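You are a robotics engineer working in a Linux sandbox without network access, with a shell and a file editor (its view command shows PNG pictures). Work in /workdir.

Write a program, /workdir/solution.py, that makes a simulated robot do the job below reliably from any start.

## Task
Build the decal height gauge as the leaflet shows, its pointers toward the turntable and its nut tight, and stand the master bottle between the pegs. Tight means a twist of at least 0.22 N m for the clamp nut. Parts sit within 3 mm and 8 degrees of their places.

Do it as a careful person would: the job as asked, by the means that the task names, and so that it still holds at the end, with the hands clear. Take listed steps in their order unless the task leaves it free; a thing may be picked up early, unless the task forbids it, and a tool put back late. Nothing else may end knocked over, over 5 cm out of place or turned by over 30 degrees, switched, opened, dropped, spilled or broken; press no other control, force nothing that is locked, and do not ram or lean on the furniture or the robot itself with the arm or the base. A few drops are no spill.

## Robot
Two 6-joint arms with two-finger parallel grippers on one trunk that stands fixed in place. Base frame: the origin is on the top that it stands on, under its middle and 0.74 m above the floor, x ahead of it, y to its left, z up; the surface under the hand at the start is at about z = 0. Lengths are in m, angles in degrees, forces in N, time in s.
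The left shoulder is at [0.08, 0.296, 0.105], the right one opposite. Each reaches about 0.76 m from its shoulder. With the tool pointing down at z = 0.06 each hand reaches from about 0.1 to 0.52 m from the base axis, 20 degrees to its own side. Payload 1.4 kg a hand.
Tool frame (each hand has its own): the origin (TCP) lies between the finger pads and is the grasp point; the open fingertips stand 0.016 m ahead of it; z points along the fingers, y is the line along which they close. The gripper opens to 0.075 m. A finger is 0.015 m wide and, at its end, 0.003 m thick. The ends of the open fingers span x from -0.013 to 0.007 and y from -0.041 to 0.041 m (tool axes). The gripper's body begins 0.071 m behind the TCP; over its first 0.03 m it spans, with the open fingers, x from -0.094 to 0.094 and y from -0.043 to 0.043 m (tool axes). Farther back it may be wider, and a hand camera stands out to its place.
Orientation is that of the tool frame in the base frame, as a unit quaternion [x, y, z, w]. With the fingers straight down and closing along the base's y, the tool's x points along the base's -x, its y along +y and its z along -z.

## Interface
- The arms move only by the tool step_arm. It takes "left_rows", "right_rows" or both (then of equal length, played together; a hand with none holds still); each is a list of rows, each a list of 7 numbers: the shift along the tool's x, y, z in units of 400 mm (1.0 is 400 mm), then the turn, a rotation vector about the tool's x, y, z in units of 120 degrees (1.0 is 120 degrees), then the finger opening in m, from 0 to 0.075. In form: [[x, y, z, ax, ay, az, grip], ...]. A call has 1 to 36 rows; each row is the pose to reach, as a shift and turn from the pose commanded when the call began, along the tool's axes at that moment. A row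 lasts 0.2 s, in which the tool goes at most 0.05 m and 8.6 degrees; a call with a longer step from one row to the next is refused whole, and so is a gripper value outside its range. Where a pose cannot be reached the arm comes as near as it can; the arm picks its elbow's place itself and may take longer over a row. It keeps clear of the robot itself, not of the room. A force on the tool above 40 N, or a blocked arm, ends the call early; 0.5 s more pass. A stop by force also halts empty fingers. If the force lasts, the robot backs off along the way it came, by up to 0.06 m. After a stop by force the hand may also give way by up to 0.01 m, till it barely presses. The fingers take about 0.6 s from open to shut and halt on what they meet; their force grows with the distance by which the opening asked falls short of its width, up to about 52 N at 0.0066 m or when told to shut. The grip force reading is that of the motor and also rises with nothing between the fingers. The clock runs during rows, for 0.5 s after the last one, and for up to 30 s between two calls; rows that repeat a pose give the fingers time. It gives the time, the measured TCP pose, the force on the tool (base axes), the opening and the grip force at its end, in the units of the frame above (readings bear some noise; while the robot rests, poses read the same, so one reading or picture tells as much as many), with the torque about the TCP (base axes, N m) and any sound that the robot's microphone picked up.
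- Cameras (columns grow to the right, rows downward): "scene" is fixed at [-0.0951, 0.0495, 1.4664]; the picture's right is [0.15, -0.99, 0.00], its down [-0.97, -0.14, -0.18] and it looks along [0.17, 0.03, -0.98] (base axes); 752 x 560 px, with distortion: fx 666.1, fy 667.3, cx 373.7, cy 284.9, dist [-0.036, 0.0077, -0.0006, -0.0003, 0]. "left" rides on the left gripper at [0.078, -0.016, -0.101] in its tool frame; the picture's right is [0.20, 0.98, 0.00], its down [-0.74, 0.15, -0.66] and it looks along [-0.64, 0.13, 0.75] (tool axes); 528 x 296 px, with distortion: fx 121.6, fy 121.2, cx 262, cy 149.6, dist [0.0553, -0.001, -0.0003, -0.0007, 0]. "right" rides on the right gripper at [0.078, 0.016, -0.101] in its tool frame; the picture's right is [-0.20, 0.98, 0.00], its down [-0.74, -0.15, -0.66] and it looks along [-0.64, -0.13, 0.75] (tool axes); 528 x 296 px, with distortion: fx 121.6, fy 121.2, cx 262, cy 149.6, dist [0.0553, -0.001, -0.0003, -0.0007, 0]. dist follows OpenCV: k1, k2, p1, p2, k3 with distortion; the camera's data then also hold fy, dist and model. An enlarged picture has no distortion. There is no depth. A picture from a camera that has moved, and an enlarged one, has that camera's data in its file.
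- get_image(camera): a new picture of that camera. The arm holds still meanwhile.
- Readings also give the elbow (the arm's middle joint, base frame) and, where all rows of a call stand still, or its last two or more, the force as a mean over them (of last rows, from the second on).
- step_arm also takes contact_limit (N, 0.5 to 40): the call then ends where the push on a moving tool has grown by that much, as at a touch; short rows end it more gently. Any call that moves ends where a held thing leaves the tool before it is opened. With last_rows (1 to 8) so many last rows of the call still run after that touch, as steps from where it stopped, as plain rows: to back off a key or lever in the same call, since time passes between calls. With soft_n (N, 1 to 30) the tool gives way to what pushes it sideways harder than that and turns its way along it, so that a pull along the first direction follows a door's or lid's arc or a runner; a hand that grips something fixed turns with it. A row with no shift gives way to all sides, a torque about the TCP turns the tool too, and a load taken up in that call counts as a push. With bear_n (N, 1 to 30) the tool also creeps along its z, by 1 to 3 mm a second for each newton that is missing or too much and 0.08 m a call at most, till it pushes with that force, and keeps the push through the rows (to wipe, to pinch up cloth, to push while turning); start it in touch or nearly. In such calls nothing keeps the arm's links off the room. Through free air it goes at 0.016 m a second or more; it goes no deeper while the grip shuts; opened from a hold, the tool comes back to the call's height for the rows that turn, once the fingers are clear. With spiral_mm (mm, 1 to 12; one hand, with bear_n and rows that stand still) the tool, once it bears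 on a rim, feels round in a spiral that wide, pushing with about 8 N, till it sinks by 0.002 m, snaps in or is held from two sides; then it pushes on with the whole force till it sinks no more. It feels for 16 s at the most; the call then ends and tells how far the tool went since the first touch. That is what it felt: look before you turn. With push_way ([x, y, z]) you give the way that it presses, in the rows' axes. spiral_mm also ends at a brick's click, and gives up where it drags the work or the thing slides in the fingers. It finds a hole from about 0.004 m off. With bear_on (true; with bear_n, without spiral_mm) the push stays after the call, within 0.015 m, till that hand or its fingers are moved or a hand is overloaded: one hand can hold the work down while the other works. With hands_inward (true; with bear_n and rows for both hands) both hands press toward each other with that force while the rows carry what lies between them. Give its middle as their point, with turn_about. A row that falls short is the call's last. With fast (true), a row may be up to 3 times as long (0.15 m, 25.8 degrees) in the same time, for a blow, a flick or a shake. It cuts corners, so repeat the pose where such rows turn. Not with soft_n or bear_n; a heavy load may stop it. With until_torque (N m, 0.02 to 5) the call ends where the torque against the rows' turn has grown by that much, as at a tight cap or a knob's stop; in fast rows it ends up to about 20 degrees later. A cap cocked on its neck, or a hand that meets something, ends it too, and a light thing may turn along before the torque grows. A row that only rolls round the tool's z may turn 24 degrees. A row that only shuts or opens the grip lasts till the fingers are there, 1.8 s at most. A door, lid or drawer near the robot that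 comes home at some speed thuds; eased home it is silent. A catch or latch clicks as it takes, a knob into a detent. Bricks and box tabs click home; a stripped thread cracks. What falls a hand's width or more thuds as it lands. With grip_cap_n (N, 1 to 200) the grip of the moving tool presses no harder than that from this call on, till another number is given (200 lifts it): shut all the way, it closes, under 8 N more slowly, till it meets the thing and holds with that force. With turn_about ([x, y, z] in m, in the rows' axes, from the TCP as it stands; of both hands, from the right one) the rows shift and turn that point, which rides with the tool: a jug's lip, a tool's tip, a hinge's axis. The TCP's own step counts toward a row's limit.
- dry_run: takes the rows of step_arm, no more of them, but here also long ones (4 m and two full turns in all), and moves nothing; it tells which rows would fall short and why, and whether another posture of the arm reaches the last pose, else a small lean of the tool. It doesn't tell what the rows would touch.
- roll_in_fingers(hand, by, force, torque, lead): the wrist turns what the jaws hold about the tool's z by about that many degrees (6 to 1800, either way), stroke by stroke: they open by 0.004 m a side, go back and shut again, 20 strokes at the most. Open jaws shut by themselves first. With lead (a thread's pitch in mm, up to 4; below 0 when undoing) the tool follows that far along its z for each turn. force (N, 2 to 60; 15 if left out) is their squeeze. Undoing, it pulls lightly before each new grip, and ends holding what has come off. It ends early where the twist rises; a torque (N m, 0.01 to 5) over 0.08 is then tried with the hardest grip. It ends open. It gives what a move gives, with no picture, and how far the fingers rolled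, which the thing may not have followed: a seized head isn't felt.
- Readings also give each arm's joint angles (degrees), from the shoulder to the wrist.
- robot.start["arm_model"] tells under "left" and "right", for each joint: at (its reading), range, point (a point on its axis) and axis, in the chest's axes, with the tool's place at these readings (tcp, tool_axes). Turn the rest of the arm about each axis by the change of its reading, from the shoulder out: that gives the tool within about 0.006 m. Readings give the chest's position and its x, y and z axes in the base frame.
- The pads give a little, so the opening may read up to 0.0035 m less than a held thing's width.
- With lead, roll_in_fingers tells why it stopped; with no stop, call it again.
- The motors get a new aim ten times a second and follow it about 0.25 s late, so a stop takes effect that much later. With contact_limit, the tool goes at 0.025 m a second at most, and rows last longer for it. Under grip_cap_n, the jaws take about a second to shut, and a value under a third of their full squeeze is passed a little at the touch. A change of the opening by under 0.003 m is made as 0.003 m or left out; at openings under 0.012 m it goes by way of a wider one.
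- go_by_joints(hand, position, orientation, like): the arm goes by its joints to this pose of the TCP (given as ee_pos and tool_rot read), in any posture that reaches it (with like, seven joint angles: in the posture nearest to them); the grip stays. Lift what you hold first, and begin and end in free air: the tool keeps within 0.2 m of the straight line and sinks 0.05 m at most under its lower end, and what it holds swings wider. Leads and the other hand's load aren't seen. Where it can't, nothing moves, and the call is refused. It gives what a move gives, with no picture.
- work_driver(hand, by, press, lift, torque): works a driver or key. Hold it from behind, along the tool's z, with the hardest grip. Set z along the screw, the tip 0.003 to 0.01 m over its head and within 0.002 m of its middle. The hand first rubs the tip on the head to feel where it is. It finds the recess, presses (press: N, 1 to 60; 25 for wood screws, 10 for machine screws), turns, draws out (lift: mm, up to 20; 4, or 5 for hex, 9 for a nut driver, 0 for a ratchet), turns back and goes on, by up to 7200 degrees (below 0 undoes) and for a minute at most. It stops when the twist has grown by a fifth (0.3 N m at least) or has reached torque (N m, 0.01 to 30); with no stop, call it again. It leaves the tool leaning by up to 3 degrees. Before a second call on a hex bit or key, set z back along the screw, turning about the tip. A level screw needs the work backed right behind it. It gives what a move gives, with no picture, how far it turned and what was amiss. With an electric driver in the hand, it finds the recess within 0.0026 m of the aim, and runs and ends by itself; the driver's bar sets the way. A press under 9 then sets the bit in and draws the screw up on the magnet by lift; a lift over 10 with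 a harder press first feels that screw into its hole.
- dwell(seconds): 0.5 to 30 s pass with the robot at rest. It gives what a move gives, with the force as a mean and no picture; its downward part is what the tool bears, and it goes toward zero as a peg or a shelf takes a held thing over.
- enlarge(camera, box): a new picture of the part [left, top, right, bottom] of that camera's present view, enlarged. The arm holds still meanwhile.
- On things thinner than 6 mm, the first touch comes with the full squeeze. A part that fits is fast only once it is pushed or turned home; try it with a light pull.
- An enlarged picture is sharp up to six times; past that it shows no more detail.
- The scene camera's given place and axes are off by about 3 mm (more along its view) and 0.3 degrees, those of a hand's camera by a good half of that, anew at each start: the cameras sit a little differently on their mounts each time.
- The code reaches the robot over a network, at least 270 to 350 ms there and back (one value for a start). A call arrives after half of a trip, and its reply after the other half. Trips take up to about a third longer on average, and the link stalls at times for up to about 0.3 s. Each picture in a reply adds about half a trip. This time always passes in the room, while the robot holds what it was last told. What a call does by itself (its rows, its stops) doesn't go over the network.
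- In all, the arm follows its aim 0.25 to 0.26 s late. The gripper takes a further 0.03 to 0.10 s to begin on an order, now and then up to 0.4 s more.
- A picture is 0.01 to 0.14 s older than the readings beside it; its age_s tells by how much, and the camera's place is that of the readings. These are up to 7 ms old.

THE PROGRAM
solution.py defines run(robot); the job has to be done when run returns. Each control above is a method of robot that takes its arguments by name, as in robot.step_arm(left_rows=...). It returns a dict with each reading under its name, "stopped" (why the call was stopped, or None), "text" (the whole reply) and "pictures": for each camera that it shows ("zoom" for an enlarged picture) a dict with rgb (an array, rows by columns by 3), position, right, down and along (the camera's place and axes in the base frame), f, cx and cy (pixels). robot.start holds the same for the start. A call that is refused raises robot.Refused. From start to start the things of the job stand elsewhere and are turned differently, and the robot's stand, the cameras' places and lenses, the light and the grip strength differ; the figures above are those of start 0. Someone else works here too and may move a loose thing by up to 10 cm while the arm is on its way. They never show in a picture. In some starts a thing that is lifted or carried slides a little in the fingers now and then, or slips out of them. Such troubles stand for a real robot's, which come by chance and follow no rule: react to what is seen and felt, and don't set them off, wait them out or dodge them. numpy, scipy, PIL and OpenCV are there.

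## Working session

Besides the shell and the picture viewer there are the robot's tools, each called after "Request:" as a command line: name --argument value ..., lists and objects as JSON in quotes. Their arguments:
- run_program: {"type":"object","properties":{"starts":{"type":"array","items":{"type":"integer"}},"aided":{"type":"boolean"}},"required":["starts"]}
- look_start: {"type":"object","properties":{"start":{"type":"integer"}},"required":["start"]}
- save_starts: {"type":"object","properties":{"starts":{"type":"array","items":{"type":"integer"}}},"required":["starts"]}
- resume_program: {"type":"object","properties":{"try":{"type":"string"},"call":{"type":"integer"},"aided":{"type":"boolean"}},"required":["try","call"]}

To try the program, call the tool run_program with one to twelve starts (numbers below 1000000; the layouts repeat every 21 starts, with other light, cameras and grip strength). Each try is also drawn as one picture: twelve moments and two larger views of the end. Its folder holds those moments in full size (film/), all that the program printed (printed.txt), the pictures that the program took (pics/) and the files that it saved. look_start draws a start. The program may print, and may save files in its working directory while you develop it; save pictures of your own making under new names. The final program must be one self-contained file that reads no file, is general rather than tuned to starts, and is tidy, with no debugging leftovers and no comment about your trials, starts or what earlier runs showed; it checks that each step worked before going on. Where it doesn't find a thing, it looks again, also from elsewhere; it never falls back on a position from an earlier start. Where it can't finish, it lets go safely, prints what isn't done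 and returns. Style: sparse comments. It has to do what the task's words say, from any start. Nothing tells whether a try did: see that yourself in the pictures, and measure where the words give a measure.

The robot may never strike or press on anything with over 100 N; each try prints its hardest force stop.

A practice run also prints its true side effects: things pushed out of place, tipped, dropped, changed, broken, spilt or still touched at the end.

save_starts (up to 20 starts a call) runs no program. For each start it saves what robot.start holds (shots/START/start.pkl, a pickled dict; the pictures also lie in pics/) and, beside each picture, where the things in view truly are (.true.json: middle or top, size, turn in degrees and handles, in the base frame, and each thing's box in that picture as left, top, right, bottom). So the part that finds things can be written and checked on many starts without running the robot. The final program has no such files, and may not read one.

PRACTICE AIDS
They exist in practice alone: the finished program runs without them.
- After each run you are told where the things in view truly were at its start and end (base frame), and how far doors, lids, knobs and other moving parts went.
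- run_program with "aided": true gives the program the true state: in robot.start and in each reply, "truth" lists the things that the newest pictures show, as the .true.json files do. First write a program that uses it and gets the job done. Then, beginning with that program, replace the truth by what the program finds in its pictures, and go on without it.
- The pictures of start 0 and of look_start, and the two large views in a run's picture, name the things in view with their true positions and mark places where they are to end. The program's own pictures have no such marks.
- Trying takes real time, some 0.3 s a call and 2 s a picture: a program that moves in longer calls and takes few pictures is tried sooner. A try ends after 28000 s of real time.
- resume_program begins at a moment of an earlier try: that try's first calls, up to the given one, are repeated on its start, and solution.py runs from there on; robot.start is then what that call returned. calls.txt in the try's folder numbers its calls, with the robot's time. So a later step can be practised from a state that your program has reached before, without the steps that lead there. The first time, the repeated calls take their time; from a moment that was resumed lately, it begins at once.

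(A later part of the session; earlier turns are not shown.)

```bash
cd /workdir; cat src/e_sight.py src/f_arm.py
```

```text
from d_model import *
# ---
STACK = [f'{colour} {part}' for colour in SPACERS for part in ('spacer', 'pointer')]
PEGS = [f'peg {k + 1}' for k in range(4)]
ORDER = ['bush', 'bearing', 'cross', *PEGS, 'column', *STACK, 'washer', 'nut', 'bottle']
FIXTURES = ['plate', 'leaflet', 'rack', 'holder']
SEEN = 0.42
BENCH = np.array([(-0.6, -0.44), (0.61, 0.37)])  # Its top, seen from the plate that is screwed to it.


Sighting = namedtuple('Sighting', 'score pose fit')


class Sight:
    """Finds things in pictures and keeps track of them."""

    def __init__(self, robot, make_arm):
        self.robot, self.belief, self.dice = robot, Belief(), np.random.default_rng(0)
        self.arms = [make_arm(self.belief, hand, robot) for hand in SIDE]
        self.scene = Camera(self.belief, 'scene', None, robot.start['pictures']['scene'], np.eye(4),
                            spread((3, 3, 6), 0.3))
        self.things = {name: Thing(self.belief, name, name.rstrip(' 1234')) for name in FIXTURES + ORDER}
        self.plate = self.things['plate']

    def known(self):
        return [thing for thing in self.things.values() if thing.known]

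    def screens(self, view, but=None, posed=None):
        shapes = [(thing.kind.shape, thing.pose) for thing in self.known() if thing is not but and not thing.misses]
        balls = [POST]
        for arm in self.arms:
            own = arm.camera is view.camera
            shapes += [pair for pair in arm.finger_poses() if pair[0] is not but or not own] + [(PALM, arm.pose)] * own
            balls.append(np.c_[arm.balls(arm.frames), arm.radii][(arm.ball_links < 5) | (not own)])
        balls, eye = np.concatenate(balls), inv(view.camera.pose)
        return Screens([(shape, eye @ T) for shape, T in shapes], apply(eye, balls[:, :3]), balls[:, 3])

    def photo(self, camera, box):
        picture = self.robot.enlarge(camera=camera.name, box=[float(edge) for edge in box])['pictures']['zoom']
        return View(camera, picture['rgb'], picture['f'], (picture['cx'], picture['cy']))

    def panorama(self, camera):
        tile = camera.size / 2.6
        corners = [(camera.size - tile) * [i, j] / 2 for j in range(3) for i in range(3)]
        return stitch([self.photo(camera, [*corner, *corner + tile]) for corner in corners])

    def expect(self, view, shape, T, S):
        """How the corrections move a shape in the view, and the covariance of what a fit of it will find."""
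        eye, S_eye = view.camera.locate()
        A, T = screw(inv(T)) @ (S - S_eye), inv(eye) @ T
        ray = apply(T, shape.middle)
        pixel = norm(ray) / view.f
        flaw = (0.25 * pixel + 0.18 * MM) / shape.radius
        noise = np.diag(np.square(spread(0.08 + 0.15 * pixel / MM, 0.05 + 1.3 * flaw / DEG)))
        noise[:3, :3] += np.outer(*[ray @ T[:3, :3] * (flaw + 0.0005)] * 2)
        about = screw(pose(p=shape.middle))
        return A, A @ self.belief.P @ A.T + about @ noise @ about.T

    @staticmethod
    def measure(view, shape, T, C, screens):
        T = inv(view.camera.pose) @ T
        sway = 3 * math.sqrt(np.trace(C[:3, :3])) + 3 * shape.radius * math.sqrt(np.trace(C[3:, 3:]))
        return fit(view.part(apply(T, shape.middle), 1.3 * shape.radius + sway), shape, T, C, screens)

    def track(self, view, thing, nudged=False):
        """Corrects the belief by what the view shows of a thing. True if seen, False if it should be and is not."""
        shape, (T, S) = thing.kind.shape, thing.locate()
        X = apply(inv(view.camera.pose) @ T, shape.skin)
        if not view.shows(X).any() or shape.radius * view.f / norm(X.mean(0)) < 9:
            return None
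        screens, (A, C) = self.screens(view, thing), self.expect(view, shape, T, S)
        found = self.measure(view, shape, T, C, screens)
        if nudged and found:
            wide = C + (A[:, thing.part] * np.square(thing.play)) @ A[:, thing.part].T
            other = self.measure(view, shape, T, wide, screens)
            if other and other.score > max(found.score - 0.01, SEEN) and evidence(other, wide) > evidence(other, C) + 2:
                thing.loosen(thing.play)
                found, C = other, wide
        view.cache[thing.name] = found
        if found is None or (found.share < 0.25 and found.count < 50):
            return None
        if found.score < SEEN:
            return False if found.share > 0.7 and found.score < 0.3 else None
        if thing.name == 'leaflet':
            C = C + np.diag(np.square(spread(3, 1)))
        self.belief.update(A, C, found)
        thing.misses = 0
        return True

    def track_fingers(self, view, arm):
        for shape, T in arm.finger_poses():
            A, C = self.expect(view, shape, T, arm.fingers.locate()[1])
            C += np.diag(np.square(spread((0.3, 0.5, 0.3), 0.4)))
            found = self.measure(view, shape, T, C, self.screens(view, shape))
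            view.cache[shape] = found
            if found and found.score > 0.3:
                self.belief.update(A, C, found)

    def register(self, view, arm):
        """Corrects an arm whose camera is degrees off, too far for single things to be tracked."""
        view, (eye, S) = view.shrunk(view.f / 240), view.camera.locate()
        things = [thing for thing in self.known() if not thing.misses and thing is not arm.load]
        poses = inv(eye) @ np.array([thing.pose for thing in things])
        patches = Patches(view, [(Outline(view, thing.kind.shape, T, self.screens(view, thing)), T)
                                 for thing, T in zip(things, poses)])
        if len(patches.X) < 3:
            return
        A = screw(inv(eye)) @ (self.plate.locate()[1] - S)
        C = A @ self.belief.P @ A.T
        wide = C + (A[:, arm.zeros] * np.square(arm.ZEROS)) @ A[:, arm.zeros].T
        (motion, score), (other, wide_score) = patches.best(C, self.dice), patches.best(wide, self.dice)
        gains = np.bincount(patches.owners, patches.scores(other) - patches.scores(motion), len(things))
        gains = np.minimum(gains, [99 if thing.name in ('plate', 'rack', 'holder') else 2.5 for thing in things])
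        self.last = dict(n=len(patches.X), score=score, wide=wide_score, gain=gains.sum(), worth=patches.maps.max((1, 2)).sum(), motion=motion, other=other)
        if min(wide_score - score, gains.sum()) > 6:
            self.belief.loosen(arm.zeros, arm.ZEROS)
            motion, C = other, wide
        if np.trace(C[3:, 3:]) > DEG ** 2:
            self.belief.update(A, C, Fit(motion, patches.information, patches.information @ motion, 1, 1, 1))

    def track_all(self, view, focus=()):
        """Tracks all that the view shows; tells for each thing in focus whether it was seen."""
        if view.camera.parent and view.f < 2.9 * view.camera.focal[0] and self.plate.known:
            self.register(view, view.camera.parent)
        for thing in sorted(self.known(), key=lambda thing: (thing is not self.plate, -thing.kind.shape.radius)):
            if thing not in focus and not thing.misses and self.track(view, thing) is False:
                telling = view.camera is self.scene or norm(thing.middle - view.camera.pose[:3, 3]) < 0.2
                thing.misses = int(telling and thing.name in ORDER and thing.parent is None)
        return [self.track(view, thing, True) for thing in focus]

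    def on_bench(self, points, border=0.0):
        if not self.plate.known:
            return np.ones(points.shape[:-1], bool)
        xy = apply(inv(self.plate.pose), points)[..., :2]
        return ((xy > BENCH[0] + border) & (xy < BENCH[1] - border)).all(-1)

    def learn_bench(self, view):
        """Takes the commonest colour of the top ahead of the robot as the camera's colour of the bench."""
        points = ground((0.28, 0), (0.26, 0.5), 0.015, 0).reshape(-1, 3)
        X = apply(inv(view.camera.pose), points[self.on_bench(points, 0.03)])
        X = X[view.shows(X)]
        X = X[~self.screens(view).hide(X)] if len(X) else X
        if len(X) > 150:
            logs = view.logs_at(X[None])[0]
            tints = logs[:, ::2] - logs[:, 1:2]
            alike = norm(tints[::8, None] - tints) < 0.03
            greenish = (tints[::8] < 0.02).all(1) & (logs[::8, 1] > np.percentile(logs[:, 1], 90) - 0.7)
            view.camera.bench = np.median(logs[alike[(alike.sum(1) * greenish).argmax()]], 0)

    def floor_under(self, thing, rest, point):
        """The height at which a thing rests that stands or lies there; the rack has holes for the pegs."""
        for name, height in (('rack', 3 * MM if thing.name in PEGS and rest[2, 2] > 0.9 else 14 * MM), ('plate', 12 * MM)):
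            under = self.things[name]
            if under.known and clearance(point * [1, 1, 0] + [0, 0, MM], under.pose, under.kind.solids) < 0:
                return height
        return 0.0

    def crowded(self, thing, T):
        """Whether the thing would stand within another one."""
        points = apply(T, thing.kind.shape.skin)
        return any((clearance(points, other.pose, other.kind.solids) < -2.5 * MM).mean() > 0.12 for other in self.known()
                   if other is not thing and not other.misses and (other.name, thing.kind) != ('rack', KINDS['peg']))

    def seeds(self, view, thing, height, screens, near, reach):
        """Places at that height where a patch of the thing's colour shows."""
        size = thing.kind.spot_size
        points = ground(near, (reach + size,) * 2, size / 5, height)
        X = apply(inv(view.camera.pose), points)
        image = likeness(view.logs_at(X) - view.camera.bench, thing.kind.colour) * view.shows(X)
        image = cv2.GaussianBlur(image, (0, 0), 2.8)
        beside = [np.roll(image, (round(11 * math.cos(a)), round(11 * math.sin(a))), (0, 1)) for a in np.arange(8) * math.pi / 4]
        patches = image - np.sort(beside, 0)[-3]
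        peaks = (patches > 0.1) & (patches >= cv2.dilate(patches, np.ones((9, 9))))
        points, X, patches = points[peaks], X[peaks], patches[peaks]
        free = self.on_bench(points, -0.01 - 0.2 * height) & (size * view.f > 7 * norm(X))
        free[free] = ~screens.hide(X[free])
        for other in self.known():
            if other is not thing and other.name in ORDER and not other.misses:
                free &= clearance(points, other.pose, other.kind.solids) > 0
        return points[free][np.argsort(-patches[free])]

    def guesses(self, view, thing, rest, screens, near, reach):
        kind, eye = thing.kind, view.camera.pose
        middle = apply(rest, kind.spot if rest[2, 2] > 0.9 else kind.shape.middle)
        folds = kind.folds if abs(rest[2, 2]) > 0.9 else 1
        corners = apply(rest, kind.shape.a) - middle
        span = norm(corners[:, :2]).max()
        for point in self.seeds(view, thing, middle[2], screens, near, reach)[:8 if folds == 1 else 24]:
            X, slack = apply(inv(eye), point), max(0.6 * kind.spot_size, min(0.6 * span, 0.05))
            part = view.part(X, 1.1 * norm(corners).max() + slack, 400)
            scale = part.f / norm(X)
            count = math.ceil(min(span * scale * 1.2, 90) / folds) if folds else 1
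            tries = []
            for yaw in np.arange(count) / count * 2 * math.pi / max(folds, 1):
                stand = spin(yaw) @ shift(*-middle) @ rest
                score, moved_by = slide_fit(part, kind, inv(eye) @ shift(*point) @ stand, int(slack * scale + 4))
                tries.append((score, yaw, tuple(moved_by), stand))
            for score, yaw, moved_by, stand in sorted(tries, reverse=True)[:2]:
                ray = eye[:3, :3] @ part.rays(part.pixels(X) + moved_by)
                height = middle[2] + self.floor_under(thing, rest, point)
                yield score, shift(*eye[:3, 3] + ray * (height - eye[2, 3]) / ray[2]) @ stand

    def judge(self, view, thing, T, screens, stuck=False):
        """How well a thing at about that pose explains the view, that pose, and its fit."""
        shape, (eye, S) = thing.kind.shape, view.camera.locate()
        middle, skew = apply(T, shape.middle), math.sqrt(np.trace(S[3:] @ self.belief.P @ S[3:].T) / 3)
        C = np.diag(np.square(spread((1, 1, 2), 5) if stuck else spread((3, 3, 0.1), (skew / DEG, skew / DEG, 5))))
        C[:3, :3] += np.outer(*[skew * (middle - eye[:3, 3])] * 2)
        about = screw(inv(T) @ shift(*middle))
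        part = view.part(apply(inv(eye), middle), 1.3 * shape.radius + 0.012, 500)
        found = fit(part, shape, inv(eye) @ T, about @ C @ about.T, screens)
        if found is None or found.share < 0.4 or sum(norm(middle - place) < 0.015 for place in thing.refuted) > 1:
            return Sighting(0.0, T, found)
        fitted = T @ twist(found.motion)
        skin = facing(shape, inv(eye) @ fitted)
        skin = skin[view.shows(skin) & ~screens.hide(skin)]
        if len(skin) < 8 or (self.crowded(thing, fitted) and not stuck) or not self.on_bench(middle, -0.01):
            return Sighting(0.0, T, found)
        colour = likeness(view.logs_at(skin[None]) - view.camera.bench, thing.kind.colour).mean()
        return Sighting(found.score * min(1.0, 0.4 + colour) * min(1.0, 0.45 + 0.65 * found.share) * (colour > 0.25), T, found)

    def search(self, view, thing, rests, near=(0.2, 0), reach=0.85):
        screens = self.screens(view, thing)
        guesses = [guess for rest in rests for guess in self.guesses(view, thing, rest, screens, near, reach)]
        judged = [self.judge(view, thing, T, screens) for score, T in sorted(guesses, key=lambda pair: -pair[0])[:6]]
        return max(judged, key=lambda sighting: sighting.score, default=Sighting(0.0, None, None))

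    def settle(self, thing, T, mm):
        """Takes a thing as resting loose at that pose, to within so many millimetres."""
        tilt = 0.15 if abs(T[2, 2]) > 0.99 else 1.0
        yaw = mm / 2 if thing.kind.folds or abs(T[2, 2]) < 0.9 else 0
        thing.attach(None, T, spread((mm, mm, 0.3 + tilt / 2), (tilt, tilt, yaw)), apply(T, thing.kind.shape.middle))
        thing.known, thing.placed, thing.misses, thing.play = True, False, 0, spread((4, 4, 1), (0, 0, 6 * bool(yaw)))

    def find(self, view, thing, lying, near=(0.2, 0), reach=0.85):
        """Searches a view for a thing and takes it in."""
        best = self.search(view, thing, thing.kind.rests[:1], near, reach)
        if lying and best.score < 0.6 and thing.kind.rests[1:]:
            other = self.search(view, thing, thing.kind.rests[1:], near, reach)
            best = other if other.score > max(best.score + 0.08, lying) else best
        if thing is self.plate and best.score:
            other = self.judge(view, thing, best.pose @ spin(math.pi), self.screens(view, thing))
            worse, best = sorted([best, other], key=lambda sighting: sighting.score)
            if best.score < worse.score + 0.06:
                return False
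        if best.score < 0.48:
            return False
        self.settle(thing, best.pose, 30)
        self.belief.update(*self.expect(view, thing.kind.shape, *thing.locate()), best.fit)
        return True


def ground(near, reach, cell, height):
    return np.stack(np.meshgrid(*[c + np.arange(-r, r, cell) for c, r in zip(near, reach)], [height]), -1)[:, :, 0]
from e_sight import *
# ---
OPEN = 0.075
PAD = np.array([-0.002, 0, 0.008])  # Where the pads hold a part, in the tool's frame.
FIST = np.array([(-40, 0, -60, 75), (0, 0, -20, 55), (87, 0, -112, 38)]) * MM  # Loose balls about a hand.
MOUNTS = np.array([(77, side * 300 + y, 44, 31) for side in (1, -1) for y in range(-87, 88, 29)]) * MM


def between(A, B, shares):
    turn = rotvec(B[:3, :3] @ A[:3, :3].T)
    return np.array([pose(rot(turn * s) @ A[:3, :3], A[:3, 3] + (B[:3, 3] - A[:3, 3]) * s) for s in shares])


def effort(path):
    """For each step of a joint path, the share of a row that it takes."""
    T = links(path)[:, 5]
    turn = np.arccos(np.clip(((T[1:, :3, :3] * T[:-1, :3, :3]).sum((1, 2)) - 1) / 2, -1, 1))
    return np.max([norm(np.diff(T[:, :3, 3], axis=0)) / 0.04, turn / (7 * DEG),
                   np.abs(np.diff(path, axis=0)).max(1) / (8 * DEG)], 0)


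def paced(path, pace=1.0):
    """Rows along a joint path that start and stop gently."""
    done = np.concatenate([[0], np.cumsum(effort(path) + 1e-9)]) / pace
    count = math.ceil(done[-1] + 1.8)
    speed = np.minimum(np.minimum(np.arange(1, count + 1), np.arange(count, 0, -1)) / 2.8, 1)
    return np.stack([np.interp(np.cumsum(speed) / speed.sum() * done[-1], done, joint) for joint in path.T], 1)


class Arm(ArmModel):
    """Moves an arm. Its joints stick, so fine moves shake their aims by about as much as they lag."""
    SHAKE = np.array([1, 1, -1, 1, -1, 1])
    STIFFNESS = np.array([80, 80, 65, 10, 10, 10])

    def __init__(self, belief, hand, robot):
        super().__init__(belief, hand, robot.start)
        self.robot, self.other, self.reply = robot, None, robot.start
        self.aim, self.droop, self.sure = self.q.copy(), np.array([0, 0.2, 0.2, 0, 0, 0]) * DEG, False
        self.grip, self.load, self.span = OPEN, None, 0.0
        self.parked, self.exit, self.shunned = False, None, []

    @property
    def angles(self):
        return self.q + self.offsets(self.q, self.lean)

    def slack(self, q):
        """How far the joints lag behind their aims; they stick the harder the more they carry."""
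        return ([0.3, 0.35, 0.3, 0.7, 0.7, 0.75] + np.abs(self.loads(q)) * [0, 0.12, 0.13, 0.15, 0.15, 0]) * DEG

    def give(self, q):
        """How far the joints yield to each newton that the fingers carry."""
        frames = links(q)
        return -jacobian(frames, apply(frames[5], PAD))[2] / self.STIFFNESS

    @property
    def resting(self):
        """The readings at which the present aim would leave the arm if nothing held it back."""
        return self.aim + self.droop + self.payload * self.give(self.q)

    @property
    def goal(self):
        return self.resting + self.offsets(self.resting, 0)

    @property
    def aimed_pose(self):
        return self.root.pose @ links(self.goal)[5]

    @property
    def holds(self):
        """Whether the jaws stand at the width that they should have met."""
        leeway = max(2.5 * MM, self.span / 8)
        return -min(leeway + 2 * MM, self.span / 2) < self.gap - self.span < leeway

    def hull(self, frames):
        """Balls that the other arm keeps clear of: centres and radii."""
        return np.vstack([np.c_[self.balls(frames), self.radii][self.radii > 0.015],
                          np.c_[apply(frames[5], FIST[:2, :3]), FIST[:2, 3]]])

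    def solve(self, T):
        return solve_joints(inv(self.root.pose) @ T)

    def leeway(self, angles):
        """How far the nearest joint is from its end; below zero where out of reach."""
        q = angles - self.belief.x[self.zeros]
        return np.nan_to_num(np.minimum(q - self.low, self.high - q).min(-1), nan=-1)

    def aims_for(self, path):
        return path - self.droop - [self.offsets(q, 0) + self.payload * self.give(q) for q in path - self.belief.x[self.zeros]]

    def hear(self, reply):
        for arm in self, self.other:
            arm.take_reading(reply)
            arm.reply, arm.lean = reply, np.clip((arm.resting - arm.q) / arm.slack(arm.q), -1, 1)

    def play(self, aims, grip=None, **options):
        """Runs through joint aims, a row each; False if the robot cut that short."""
        aims, self.parked = np.clip(aims, self.low, self.high), False
        self.grip = self.grip if grip is None else float(np.clip(grip, 0, OPEN))
        steps = np.ceil(effort(np.vstack([self.aim, aims])) / 1.2 + 1e-6).astype(int)
        aims = np.vstack([np.linspace(b, a, n, endpoint=False)[::-1] for a, b, n in zip([self.aim, *aims], aims, steps)])
        for part in np.array_split(aims, math.ceil(len(aims) / 36)):
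            rows = [[*(T[:3, 3] / 0.4).tolist(), *(rotvec(T[:3, :3]) / (120 * DEG)).tolist(), self.grip]
                    for T in inv(links(self.aim)[5]) @ links(part)[:, 5]]
            self.aim = part[-1]
            self.hear(self.robot.step_arm(**{self.hand + '_rows': rows}, **options))
            if self.reply['stopped'] or 'out of reach' in self.reply['text']:
                for arm in self, self.other:
                    arm.aim, arm.sure = arm.q.copy(), False
                return False
        return True

    def take_aim(self):
        """In free air: tells the robot the aim outright, as rows only add to the aim that it has."""
        q, s = np.clip(self.aim, self.low + DEG, self.high - DEG), self.side
        T = self.origin @ links(q)[5]
        like = np.array([-s * q[0], q[1], 0, q[2] + 90 * DEG, q[3], s * q[4] + 90 * DEG, -s * q[5]]) / DEG
        try:
            reply = self.robot.go_by_joints(hand=self.hand, position=T[:3, 3].tolist(), like=like.tolist(),
                                            orientation=Rotation.from_matrix(T[:3, :3]).as_quat().tolist())
        except self.robot.Refused:
            return
        self.aim, self.sure = q, True
        self.hear(reply)

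    def leading(self, path):
        """Aims for the steps of a path, each joint's as far ahead as that joint lags."""
        steps = np.diff(path, axis=0)
        ways = np.clip(steps / (norm(steps)[:, None] + 1e-9) / 0.06, -1, 1)
        return self.aims_for(path[1:]) + 0.8 * ways * [self.slack(q) for q in path[1:]]

    def follow(self, legs, grip=None, pace=1.0):
        path = np.vstack([legs[0][0], *(paced(leg, pace) for leg in legs)])
        aims = self.leading(path)
        return self.play(np.vstack([aims, aims[-1], self.aims_for(path[-1:])]), grip)

    def line(self, T, count):
        """Joint angles along the straight way of the tool from its aim to a pose."""
        path = self.solve(between(self.aimed_pose, T, np.arange(count + 1) / count))
        if self.leeway(path[1:]).min() < -1.5 * DEG:
            raise Trouble(f'the {self.hand} hand cannot reach that far')
        return path

    def slide(self, path, start=1.2, calm=8):
        """Follows a path a row a step with shaking aims, then lets the shaking die away."""
        aims = self.aims_for(path)
        size = np.concatenate([np.full(len(aims), start), np.linspace(1.5, 0.55, calm)])
        signs = np.where(np.arange(len(size))[::-1] // 2 % 2, -1, 1)
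        aims = np.vstack([aims, np.repeat(aims[-1:], calm + 1, 0)])
        return self.play(aims + np.append(size * signs, 0)[:, None] * self.slack(self.q) * self.SHAKE)

    def glide(self, T, speed=0.035, free=True):
        """Takes the tool straight to a pose; in free air it learns how far the joints rest off their aims."""
        here = self.aimed_pose
        rows = max(norm(T[:3, 3] - here[:3, 3]) / (0.2 * speed), norm(rotvec(T[:3, :3] @ here[:3, :3].T)) / (4 * DEG))
        done = self.slide(self.line(T, math.ceil(rows + 0.01))[1:], calm=14 if free else 10)
        if done and free:
            if self.load:
                give, doubt = self.give(self.q), 0.05 + 0.3 * self.load.kind.weight
                self.payload += give @ (self.q - self.resting) / (give @ give + (0.2 * DEG / doubt) ** 2)
            if (np.abs(self.q - self.resting) < 1.3 * self.slack(self.q)).all():
                self.droop += 0.3 * (self.q - self.resting)
        return done

    def sweep(self, path, grip=None, **options):
        """Sets the grip, then follows a path a row a step."""
        return self.play(np.vstack([self.aim, self.leading(path)]), grip, **options)

    def set_grip(self, width, **options):
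        return self.play([self.aim] * 2, width, **options)
```

```bash
cd /workdir; cat src/g_room.py src/h_plan.py
```

```text
from f_arm import *
# ---
class Room:
    """All that one arm must keep clear of."""
    MARGIN = 0.018

    def __init__(self, sight, arm, ceiling=0.0, alone=False, without=()):
        self.arm, self.ceiling, self.dice = arm, ceiling, sight.dice
        self.things = [(thing, thing.pose, thing.middle) for thing in sight.known() if thing not in (arm.load, *without)]
        self.walls = inv(sight.plate.pose)
        self.balls = np.vstack([POST, arm.other.hull(arm.other.frames)[:2 if alone else None]])
        self.margins = np.where(arm.ball_links == 5, 3 * MM, 9 * MM)

    def to_things(self, points, radii, lowered=0.0):
        least = np.minimum(points[..., 2] - radii - self.ceiling + lowered, 0.06)
        seen = apply(self.walls, points)
        least = np.minimum(least, np.minimum(BENCH[1, 0] - seen[..., 0], seen[..., 1] - BENCH[0, 1]) - radii - 0.006)
        radii = np.broadcast_to(radii, least.shape)
        flat, low, high = points.reshape(-1, 3), points.min((0, 1)) - 0.1, points.max((0, 1)) + 0.1
        for thing, T, middle in self.things:
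            size = thing.kind.shape.radius
            if (middle > low - size).all() and (middle < high + size).all():
                near = (np.square(flat - middle).sum(1).reshape(least.shape) < np.square(radii + size + 0.03))
                gaps = clearance(points[near], T, thing.kind.solids) - radii[near] - thing.vague
                least[near] = np.minimum(least[near], gaps)
        return least.min(1)

    @staticmethod
    def to_balls(points, radii, centres, sizes):
        square = np.square(points).sum(-1)[..., None] + np.square(centres).sum(-1)[..., None, :]
        square -= 2 * points @ np.swapaxes(centres, -1, -2)
        return (np.sqrt(np.maximum(square, 0)) - sizes - radii[:, None]).min((1, 2))

    def gaps(self, angles, gap, load=None, coarse=False):
        """For each posture the least room about the arm, its fingers at that gap and the points that they hold."""
        arm, link = self.arm, self.arm.ball_links
        frames = arm.root.pose @ links(angles)
        balls, radii = arm.balls(frames), arm.radii + self.margins
        finger = FINGER_POINTS[::3 if coarse else 1] + np.broadcast_to(gap, len(angles))[:, None, None] * EY / 2
        held = [] if load is None else [np.broadcast_to(load, (len(angles), *load.shape))]
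        tips = apply(frames[:, 5], np.hstack([finger, finger * [1, -1, 1], *held]))
        high = balls[:, link > 1], radii[link > 1]
        hand = np.hstack([balls[:, link > 3], tips[:, ::5]]), np.append(radii[link > 3], 0 * tips[0, ::5, 0] + 0.008)
        upper = balls[:, link == 1], radii[link == 1], self.ceiling
        return np.min([self.to_things(*high), self.to_things(*upper), self.to_things(tips, 0.0),
                       self.to_balls(*high, self.balls[:, :3], self.balls[:, 3]),
                       self.to_balls(*hand, self.balls[:, :3], self.balls[:, 3]),
                       self.to_balls(*hand, balls[:, link < 2], arm.radii[link < 2]),
                       self.to_balls(hand[0][:, 4:], hand[1][4:], balls[:, link == 2], arm.radii[link == 2]) + 0.02,
                       norm(frames[:, 4, :2, 3] - frames[:, 0, :2, 3]) - 0.07], 0)

    def to_body(self, angles):
        """The room between the hand and the robot's body, which the robot itself keeps wide."""
        arm, body = self.arm, np.vstack([POST, MOUNTS])
        frames = arm.origin @ links(angles)
        fist, own = apply(frames[:, 5], FIST[:, :3]), arm.ball_links < 2
        return np.minimum(self.to_balls(fist, FIST[:, 3], body[:, :3], body[:, 3]),
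                          self.to_balls(fist, FIST[:, 3], arm.balls(frames)[:, own], arm.radii[own]))

    def unease(self, angles):
        """The cost of postures: near their joints' ends, stretched, near the robot's body, or like ones that failed."""
        swing, elbow, yaw, roll = np.abs(angles[:, 0]), angles[:, 2], np.abs(angles[:, 4]), np.abs(angles[:, 5])
        return (0.15 * np.maximum(0, 10 - self.arm.leeway(angles) / DEG) + np.maximum(0, 0.6 - self.to_body(angles) / 0.014) ** 2
                + 0.5 * yaw + 0.25 * roll + 3 * np.minimum(elbow + 0.2, 0) ** 2 + np.maximum(swing - 1.7, 0)
                + sum(2.5 * np.exp(-norm(angles - failed) / 0.4) for failed in self.arm.shunned))

    def path(self, start, end, gap):
        """Corners of a free way between two postures, or None."""
        arm, dice = self.arm, self.dice
        load = arm.load and apply(inv(arm.pose) @ arm.load.pose, arm.load.kind.shape.skin[::1 if arm.load.kind.height > 0.1 else 4])
        ends = np.array([start, end])
        tight, weights = self.gaps(ends, gap, load, True) - 0.002, np.array([0.35, 0.4, 0.35, 0.22, 0.17, 0.08])
        closest = min(self.to_body(ends).min() - 0.002, 0.008)
        if tight[1] < -0.007:
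            return None

        def far(a, b):
            return norm((a - b) * weights)

        def free_part(a, b):
            """The postures on the straight way from a to b, up to the first that is too tight."""
            way = np.linspace(a, b, int(far(a, b) / 0.012) + 2)
            for first in range(1, len(way), 12):
                part = way[first:first + 12]
                need = np.minimum((tight + 0.12 * far(part[:, None], ends)).min(1), self.MARGIN)
                blocked = (self.gaps(part, gap, load, True) < need) | (self.to_body(part) < closest)
                if blocked.any():
                    return way[:first + blocked.argmax()]
            return way

        def free(a, b):
            return np.allclose(free_part(a, b)[-1], b)

        def grow(tree, aim):
            branch = tree[far(np.array([way[-1] for way in tree]), aim).argmin()]
            way = free_part(branch[-1], aim)
            if len(way) > 2 or np.allclose(way[-1], aim):
                tree += [branch + [posture] for posture in way[:0:-8][::-1]]
                return tree[-1]
            return None

        def raised(angles, by):
            T = shift(z=by) @ links(angles)[5]
            for lean in np.arange(0, 70, 5) * DEG:
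                higher = solve_joints(pose(rot(-lean * turns(2, angles[0])[:, 1]) @ T[:3, :3], T[:3, 3]))
                if arm.leeway(higher) > 2 * DEG:
                    return higher
            return angles

        def shortened(way):
            short = [way[0]]
            while len(way) > 1:
                way = way[next((k for k in range(len(way) - 1, 1, -1) if free(way[0], way[k])), 1):]
                short.append(way[0])
            return short

        if free(start, end):
            return [start, end]
        heights = links(ends)[:, 5, 2, 3] + arm.origin[2, 3]
        for level in (0.09, 0.13, 0.18, 0.25, 0.32, 0.4, 0.48):
            way = [start, *(raised(a, max(level - z, 0.02)) for a, z in zip(ends, heights)), end]
            if all(free(a, b) for a, b in zip(way, way[1:])):
                return shortened(way)
        trees = [[start]], [[end]]
        for (tree, angles), by in itertools.product(zip(trees, ends), (0.03, 0.07, 0.12, 0.2, 0.3)):
            grow(tree, raised(angles, by))
        for k in range(5000):
            own, other = trees[k % 2], trees[1 - k % 2]
            near = own[dice.integers(len(own))][-1] if k % 3 else start + (end - start) * dice.uniform()
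            aim = near + dice.normal(0, dice.uniform(0.2, 1.0), 6) * [0.6, 0.3, 0.8, 1, 1, 1]
            aim = np.clip(aim, arm.low + 5 * DEG, arm.high - 5 * DEG)
            branch = grow(own, aim)
            meeting = branch and grow(other, branch[-1])
            if meeting and np.allclose(meeting[-1], branch[-1]):
                return shortened((branch + meeting[-2::-1])[::-1 if k % 2 else 1])
        return None


class Station:
    """Where a part rests, on what, how far it must rise to come free, and whether it is threaded on the column."""

    def __init__(self, local, parent=None, depth=0.0, threaded=False):
        self.local, self.parent, self.depth, self.threaded = local, parent, depth, threaded

    def at(self, height):
        return (self.parent.pose if self.parent else np.eye(4)) @ shift(z=height) @ self.local

    def height_of(self, T):
        return float((self.at(1) - self.at(0))[:3, 3] @ (T - self.at(0))[:3, 3])
from g_room import *
# ---
# Choosing how to take a part. A stance gives the tool in the part's frame, how far short of its station it must let
# go, how far it rises from there, and the slant at which it comes to a part that the closing jaws will turn.

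Stance = namedtuple('Stance', 'cost tool short rise slant opening angles', defaults=[None] * 5)
Move = namedtuple('Move', 'cost arm grip pick place station')
Pull = namedtuple('Pull', 'cost arm tool way angles')
NO_MOVE = Move(math.inf, *[None] * 5)
TILTS = np.array([-57, -43, -32, -24, -12, 0, 10, 20, 28, 35, 42, 45, 47, 51, 54, 57, 61, 66, 78, 90, 102, 114, 122]) * DEG
SPARE = 0.005  # Between an open finger and its part.
FINGER_END = (FINGER_RINGS[:, :2].reshape(-1, 3) + [0.6, 0, 1]) * MM - PAD
FINGERTIP = np.array([0, 0, 0.0158])


def cheapest(moves):
    return min(moves, key=lambda move: move.cost, default=NO_MOVE)


def stands(T):
    return T[2, 2] > 0.9


def copies(kind, T, tool):
    """The turns about its axis that leave a part alike; of a lying round one, those that keep the jaws level."""
    if kind.folds or abs(T[2, 2]) > 0.9:
        return spin(np.arange(kind.folds or 24) * 2 * math.pi / (kind.folds or 24))
    return spin(math.atan2(T[2, 1], T[2, 0]) - math.atan2(tool[1, 1], tool[0, 1]) + np.array([1, -1]) * math.pi / 2)


def grasps(kind, T):
    """Poses of the tool in the frame of a part that rests as at T, but for the part's symmetry; by grip and tilt."""
    found, up = {}, T[2, :3]
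    for hold in kind.grips:
        for tilt in TILTS:
            height = max(hold.z, kind.floor + 2 * MM - (FINGER_END @ aimed(0, tilt)[2, :3]).min())
            tool = spin(hold.heading) @ shift(hold.ahead, 0, height) @ aimed(0, tilt) @ shift(*-PAD)
            if not stands(T):
                tools = [tool for tool in copies(kind, T, tool) @ tool if abs((T @ tool)[2, 1]) < 0.1]
                if not tools:
                    continue
                tool = min(tools, key=lambda tool: (T @ tool)[2, 2])
                sunk = T[2, 3] + (kind.shape.a @ up).min() + 2 * MM - apply(T @ tool, FINGER_END + PAD)[:, 2].min()
                tool = shift(*up * max(sunk, 0)) @ tool
            if height < kind.height + 4.5 * MM:
                found[hold, tilt] = tool
    return found


def slants(kind, rest, T, width):
    """Turns of the tool: about its fingers for a slim round part that stands, else about the upright."""
    if kind.folds or not stands(rest):
        return [T[2, :3] * angle * DEG for angle in (-28, -14, 14, 28)]
    return [EZ * angle * DEG for angle in (-33, -20, 20, 33) if width * abs(angle) < 0.55 and T[2, 0] < -0.7]


def stances(room, kind, stations, tools, slanted=False):
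    """For each station, and each grasp that works there, the best way to hold the tool."""
    arm, rows, best = room.arm, [], [{} for _ in stations]
    for n, station in enumerate(stations):
        rest = station.at(0)
        top, middle = apply(rest, kind.shape.a)[:, 2].max(), apply(rest, kind.shape.middle)
        for (hold, tilt), base in tools.items():
            for tool in copies(kind, rest, base) @ base:
                T, short = rest @ tool, 0.0
                if abs(T[2, 1]) > 0.1 or T[2, 2] > 0.1:
                    continue
                if station.threaded and T[2, 2] < -0.45:
                    palm = apply(tool, (0, 0, -0.059))
                    headroom = palm[2] + (palm[:2] @ tool[:2, 2] + 0.004 * abs(T[2, 0])) / T[2, 2] - 0.008
                    short = max(0.0, station.depth - headroom)
                rise = max(station.depth + 0.02, top + 0.012 - T[2, 3] - ((FINGER_END + PAD) @ T[2, :3]).min())
                lever = norm((T[:3, :3] @ PAD + T[:3, 3] - middle)[:2])
                cost = short / 0.03 + 1.2 * (T[2, 0] + 0.15) ** 2 + 1.5 * hold.awkward + 400 * lever ** 2
                cost += 0.4 * kind.weight * (1 - T[2, 2] ** 2)
                for turn in [0 * EZ] + (slants(kind, rest, T, hold.width) if slanted else []):
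                    slant = shift(*PAD) @ pose(rot(turn)) @ shift(*-PAD) if turn.any() else np.eye(4)
                    opening = hold.width + 2 * SPARE + 0.022 * norm(turn)
                    rows.append((n, (hold, tilt), T @ slant, Stance(cost + 7 * norm(turn), tool, short, rise, slant, opening)))
    if not rows:
        return best
    heights = np.array([np.linspace(row[3].short, row[3].rise, 3) for row in rows])
    angles = arm.solve(shift(z=heights) @ np.array([row[2] for row in rows])[:, None])
    ok = np.flatnonzero((arm.leeway(angles).min(1) > 2.5 * DEG) & (np.abs(angles[:, :, 4]) < 70 * DEG).all(1))
    for part in np.array_split(ok, len(ok) // 100 + 1) if len(ok) else ():
        postures = angles[part].reshape(-1, 6)
        gaps = room.gaps(postures, np.repeat([rows[i][3].opening for i in part], 3)).reshape(-1, 3).min(1)
        costs = room.unease(postures).reshape(-1, 3).max(1) + 0.7 * np.maximum(0, 2 - gaps / MM)
        for i, cost in zip(part[gaps > 0.6 * MM], costs[gaps > 0.6 * MM]):
            n, key, T, stance = rows[i]
            stance = stance._replace(cost=stance.cost + cost, angles=angles[i, 0])
            best[n][key] = cheapest([stance, best[n].get(key, stance)])
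    return best


def best_move(arm, picks, places, station):
    return cheapest(Move(picks[key].cost + places[key].cost, arm, key[0], picks[key], places[key], station) for key in places)


def free_stations(sight, room, thing, rest, aside=False):
    """Free places on the bench for a part, in several turns: where both arms reach, or out of their ways."""
    kind, dice = thing.kind, np.random.default_rng(2)
    points = ground((0.25, 0), (0.4, 0.8), 0.03, 0.03).reshape(-1, 3)
    points = points[sight.on_bench(points, 0.06)]
    roots = np.array([arm.origin[:3, 3] for arm in sight.arms])
    reach = norm((points[:, None] - roots)[..., :2])
    rank = reach.max(1) + dice.uniform(0, 0.15, len(points))
    if aside:
        goals = [other.middle for other in sight.known() if other is sight.plate or other.name in ORDER and other is not thing]
        ways = np.vstack([np.linspace(root, goal, 15) for root in roots for goal in goals if norm(goal - root) < 0.76])
        rank = -np.minimum(norm((points[:, None] - ways)[..., :2]).min(1), 0.2) + dice.uniform(0, 0.03, len(points))
    handy = (reach.min(1) > 0.2) & (reach.min(1) < 0.55) & (norm(points[:, :2]) > 0.14)
    points = points[handy][np.argsort(rank[handy])]
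    stations, centred = [], shift(*-apply(rest, kind.shape.middle) * [1, 1, 0]) @ rest
    folds = kind.folds if stands(rest) else 1
    yaws = np.arange(0, 360 / folds, 30) * DEG if folds else [0.0]
    for yaw in yaws:
        T = shift(points[:, 0], points[:, 1]) @ spin(yaw) @ centred
        outline = apply(T, kind.shape.skin[::8]) * [1, 1, 0] + [0, 0, 0.006]
        free = (room.to_things(outline, 0.0, 1.0) > 0.02) & sight.on_bench(outline, 0.03).all(1)
        stations += [Station(U) for U in T[free][:max(5, 24 // len(yaws))]]
    return stations


class Planner:
    """Plans for one part, as if certain others were out of the way."""

    def __init__(self, sight, thing, source, without=()):
        self.sight, self.thing, self.source = sight, thing, source
        self.tools = grasps(thing.kind, source.at(0))
        self.rooms = [Room(sight, arm, alone=True, without=without) for arm in sight.arms]
        self.rooms_after = [Room(sight, arm, alone=True, without=(thing, *without)) for arm in sight.arms]

    def picks(self, slanted):
        found = [stances(room, self.thing.kind, [self.source], self.tools, slanted)[0] for room in self.rooms]
        return [{key: stance for key, stance in picks.items() if not stance.short} for picks in found]

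    def moves(self, picks, stations, tools):
        """For each station the best move that starts with one of each arm's picks."""
        places = [stances(room, self.thing.kind, stations, {key: tools[key] for key in pick})
                  for room, pick in zip(self.rooms_after, picks)]
        return [cheapest(best_move(arm, pick, place[n], station) for arm, pick, place in zip(self.sight.arms, picks, places))
                for n, station in enumerate(stations)]

    def move_toward(self, target, slanted):
        """A move to the target, or to a free place from which the part can get there."""
        kind, picks = self.thing.kind, self.picks(slanted)
        best = self.moves(picks, [target], self.tools)[0]
        for rest in kind.rests[:1 if stands(self.source.at(0)) else 2]:
            if best.cost > 8 and any(picks):
                stations, tools = free_stations(self.sight, self.rooms_after[0], self.thing, rest), grasps(kind, rest)
                ends = [stances(room, kind, [target], tools)[0] for room in self.rooms_after]
                for first, second in zip(self.moves(picks, stations, self.tools), self.moves(ends, stations, tools)):
                    best = cheapest([best, first._replace(cost=first.cost + second.cost + 2)])
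        return best

    def move_aside(self):
        stations = free_stations(self.sight, self.rooms_after[0], self.thing, np.eye(4), True)
        moves = self.moves(self.picks(False), stations, self.tools)
        return cheapest(move._replace(cost=move.cost + 0.1 * n) for n, move in enumerate(moves))

    def pulls(self, room):
        """Ways to draw a flat part nearer by a fingertip in its hole; the hand lies on its side to reach so far."""
        arm, kind, rest = room.arm, self.thing.kind, self.source.at(0)
        out = rest[:2, 3] - arm.origin[:2, 3]
        if not (stands(rest) and kind.height < 1.3 * kind.grips[0].width and norm(out) > 0.5) or self.source.depth:
            return
        bearing, hole = math.atan2(out[1], out[0]), apply(rest, (0, 0, kind.height - 4 * MM))
        outline = apply(rest, kind.shape.skin[::4]) + [0, 0, 0.004]
        for length, swerve in itertools.product((0.1, 0.065, 0.03), (0, -25, 25, -50, 50)):
            way = -length * turns(2, bearing + swerve * DEG)[:, 0]
            steps = np.vstack([0.025 * EZ, np.linspace(0 * way, way, 5), way + 0.025 * EZ])
            if room.to_things(outline + steps[2:6, None], 0.0, 1.0).min() < 2 * MM:
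                continue
            for tilt, heading, roll in itertools.product((35, 42, 48, 53, 57), (0, -15, 15, -30, 30), (-90, 90)):
                T = shift(*hole) @ aimed(bearing + heading * DEG, tilt * DEG) @ spin(roll * DEG) @ shift(*-FINGERTIP)
                angles = arm.solve(shift(*steps.T) @ T)
                if arm.leeway(angles).min() > 2.5 * DEG and room.gaps(angles, 0.0, None, True).min() > 1.5 * MM:
                    cost = room.unease(angles).max() + tilt / 20 + abs(swerve) / 30 + 12 - 40 * length
                    yield Pull(cost, arm, shift(*-rest[:3, 3]) @ T, way, angles[1])

    def plan(self, target):
        """The next step that brings the part nearer to its target."""
        best = self.move_toward(target, False)
        if best.cost > 10 and not self.source.depth:
            best = cheapest([best, self.move_toward(target, True)])
        if best.cost > 14:
            best = cheapest([best, *(pull for room in self.rooms_after for pull in self.pulls(room))])
        return best
```

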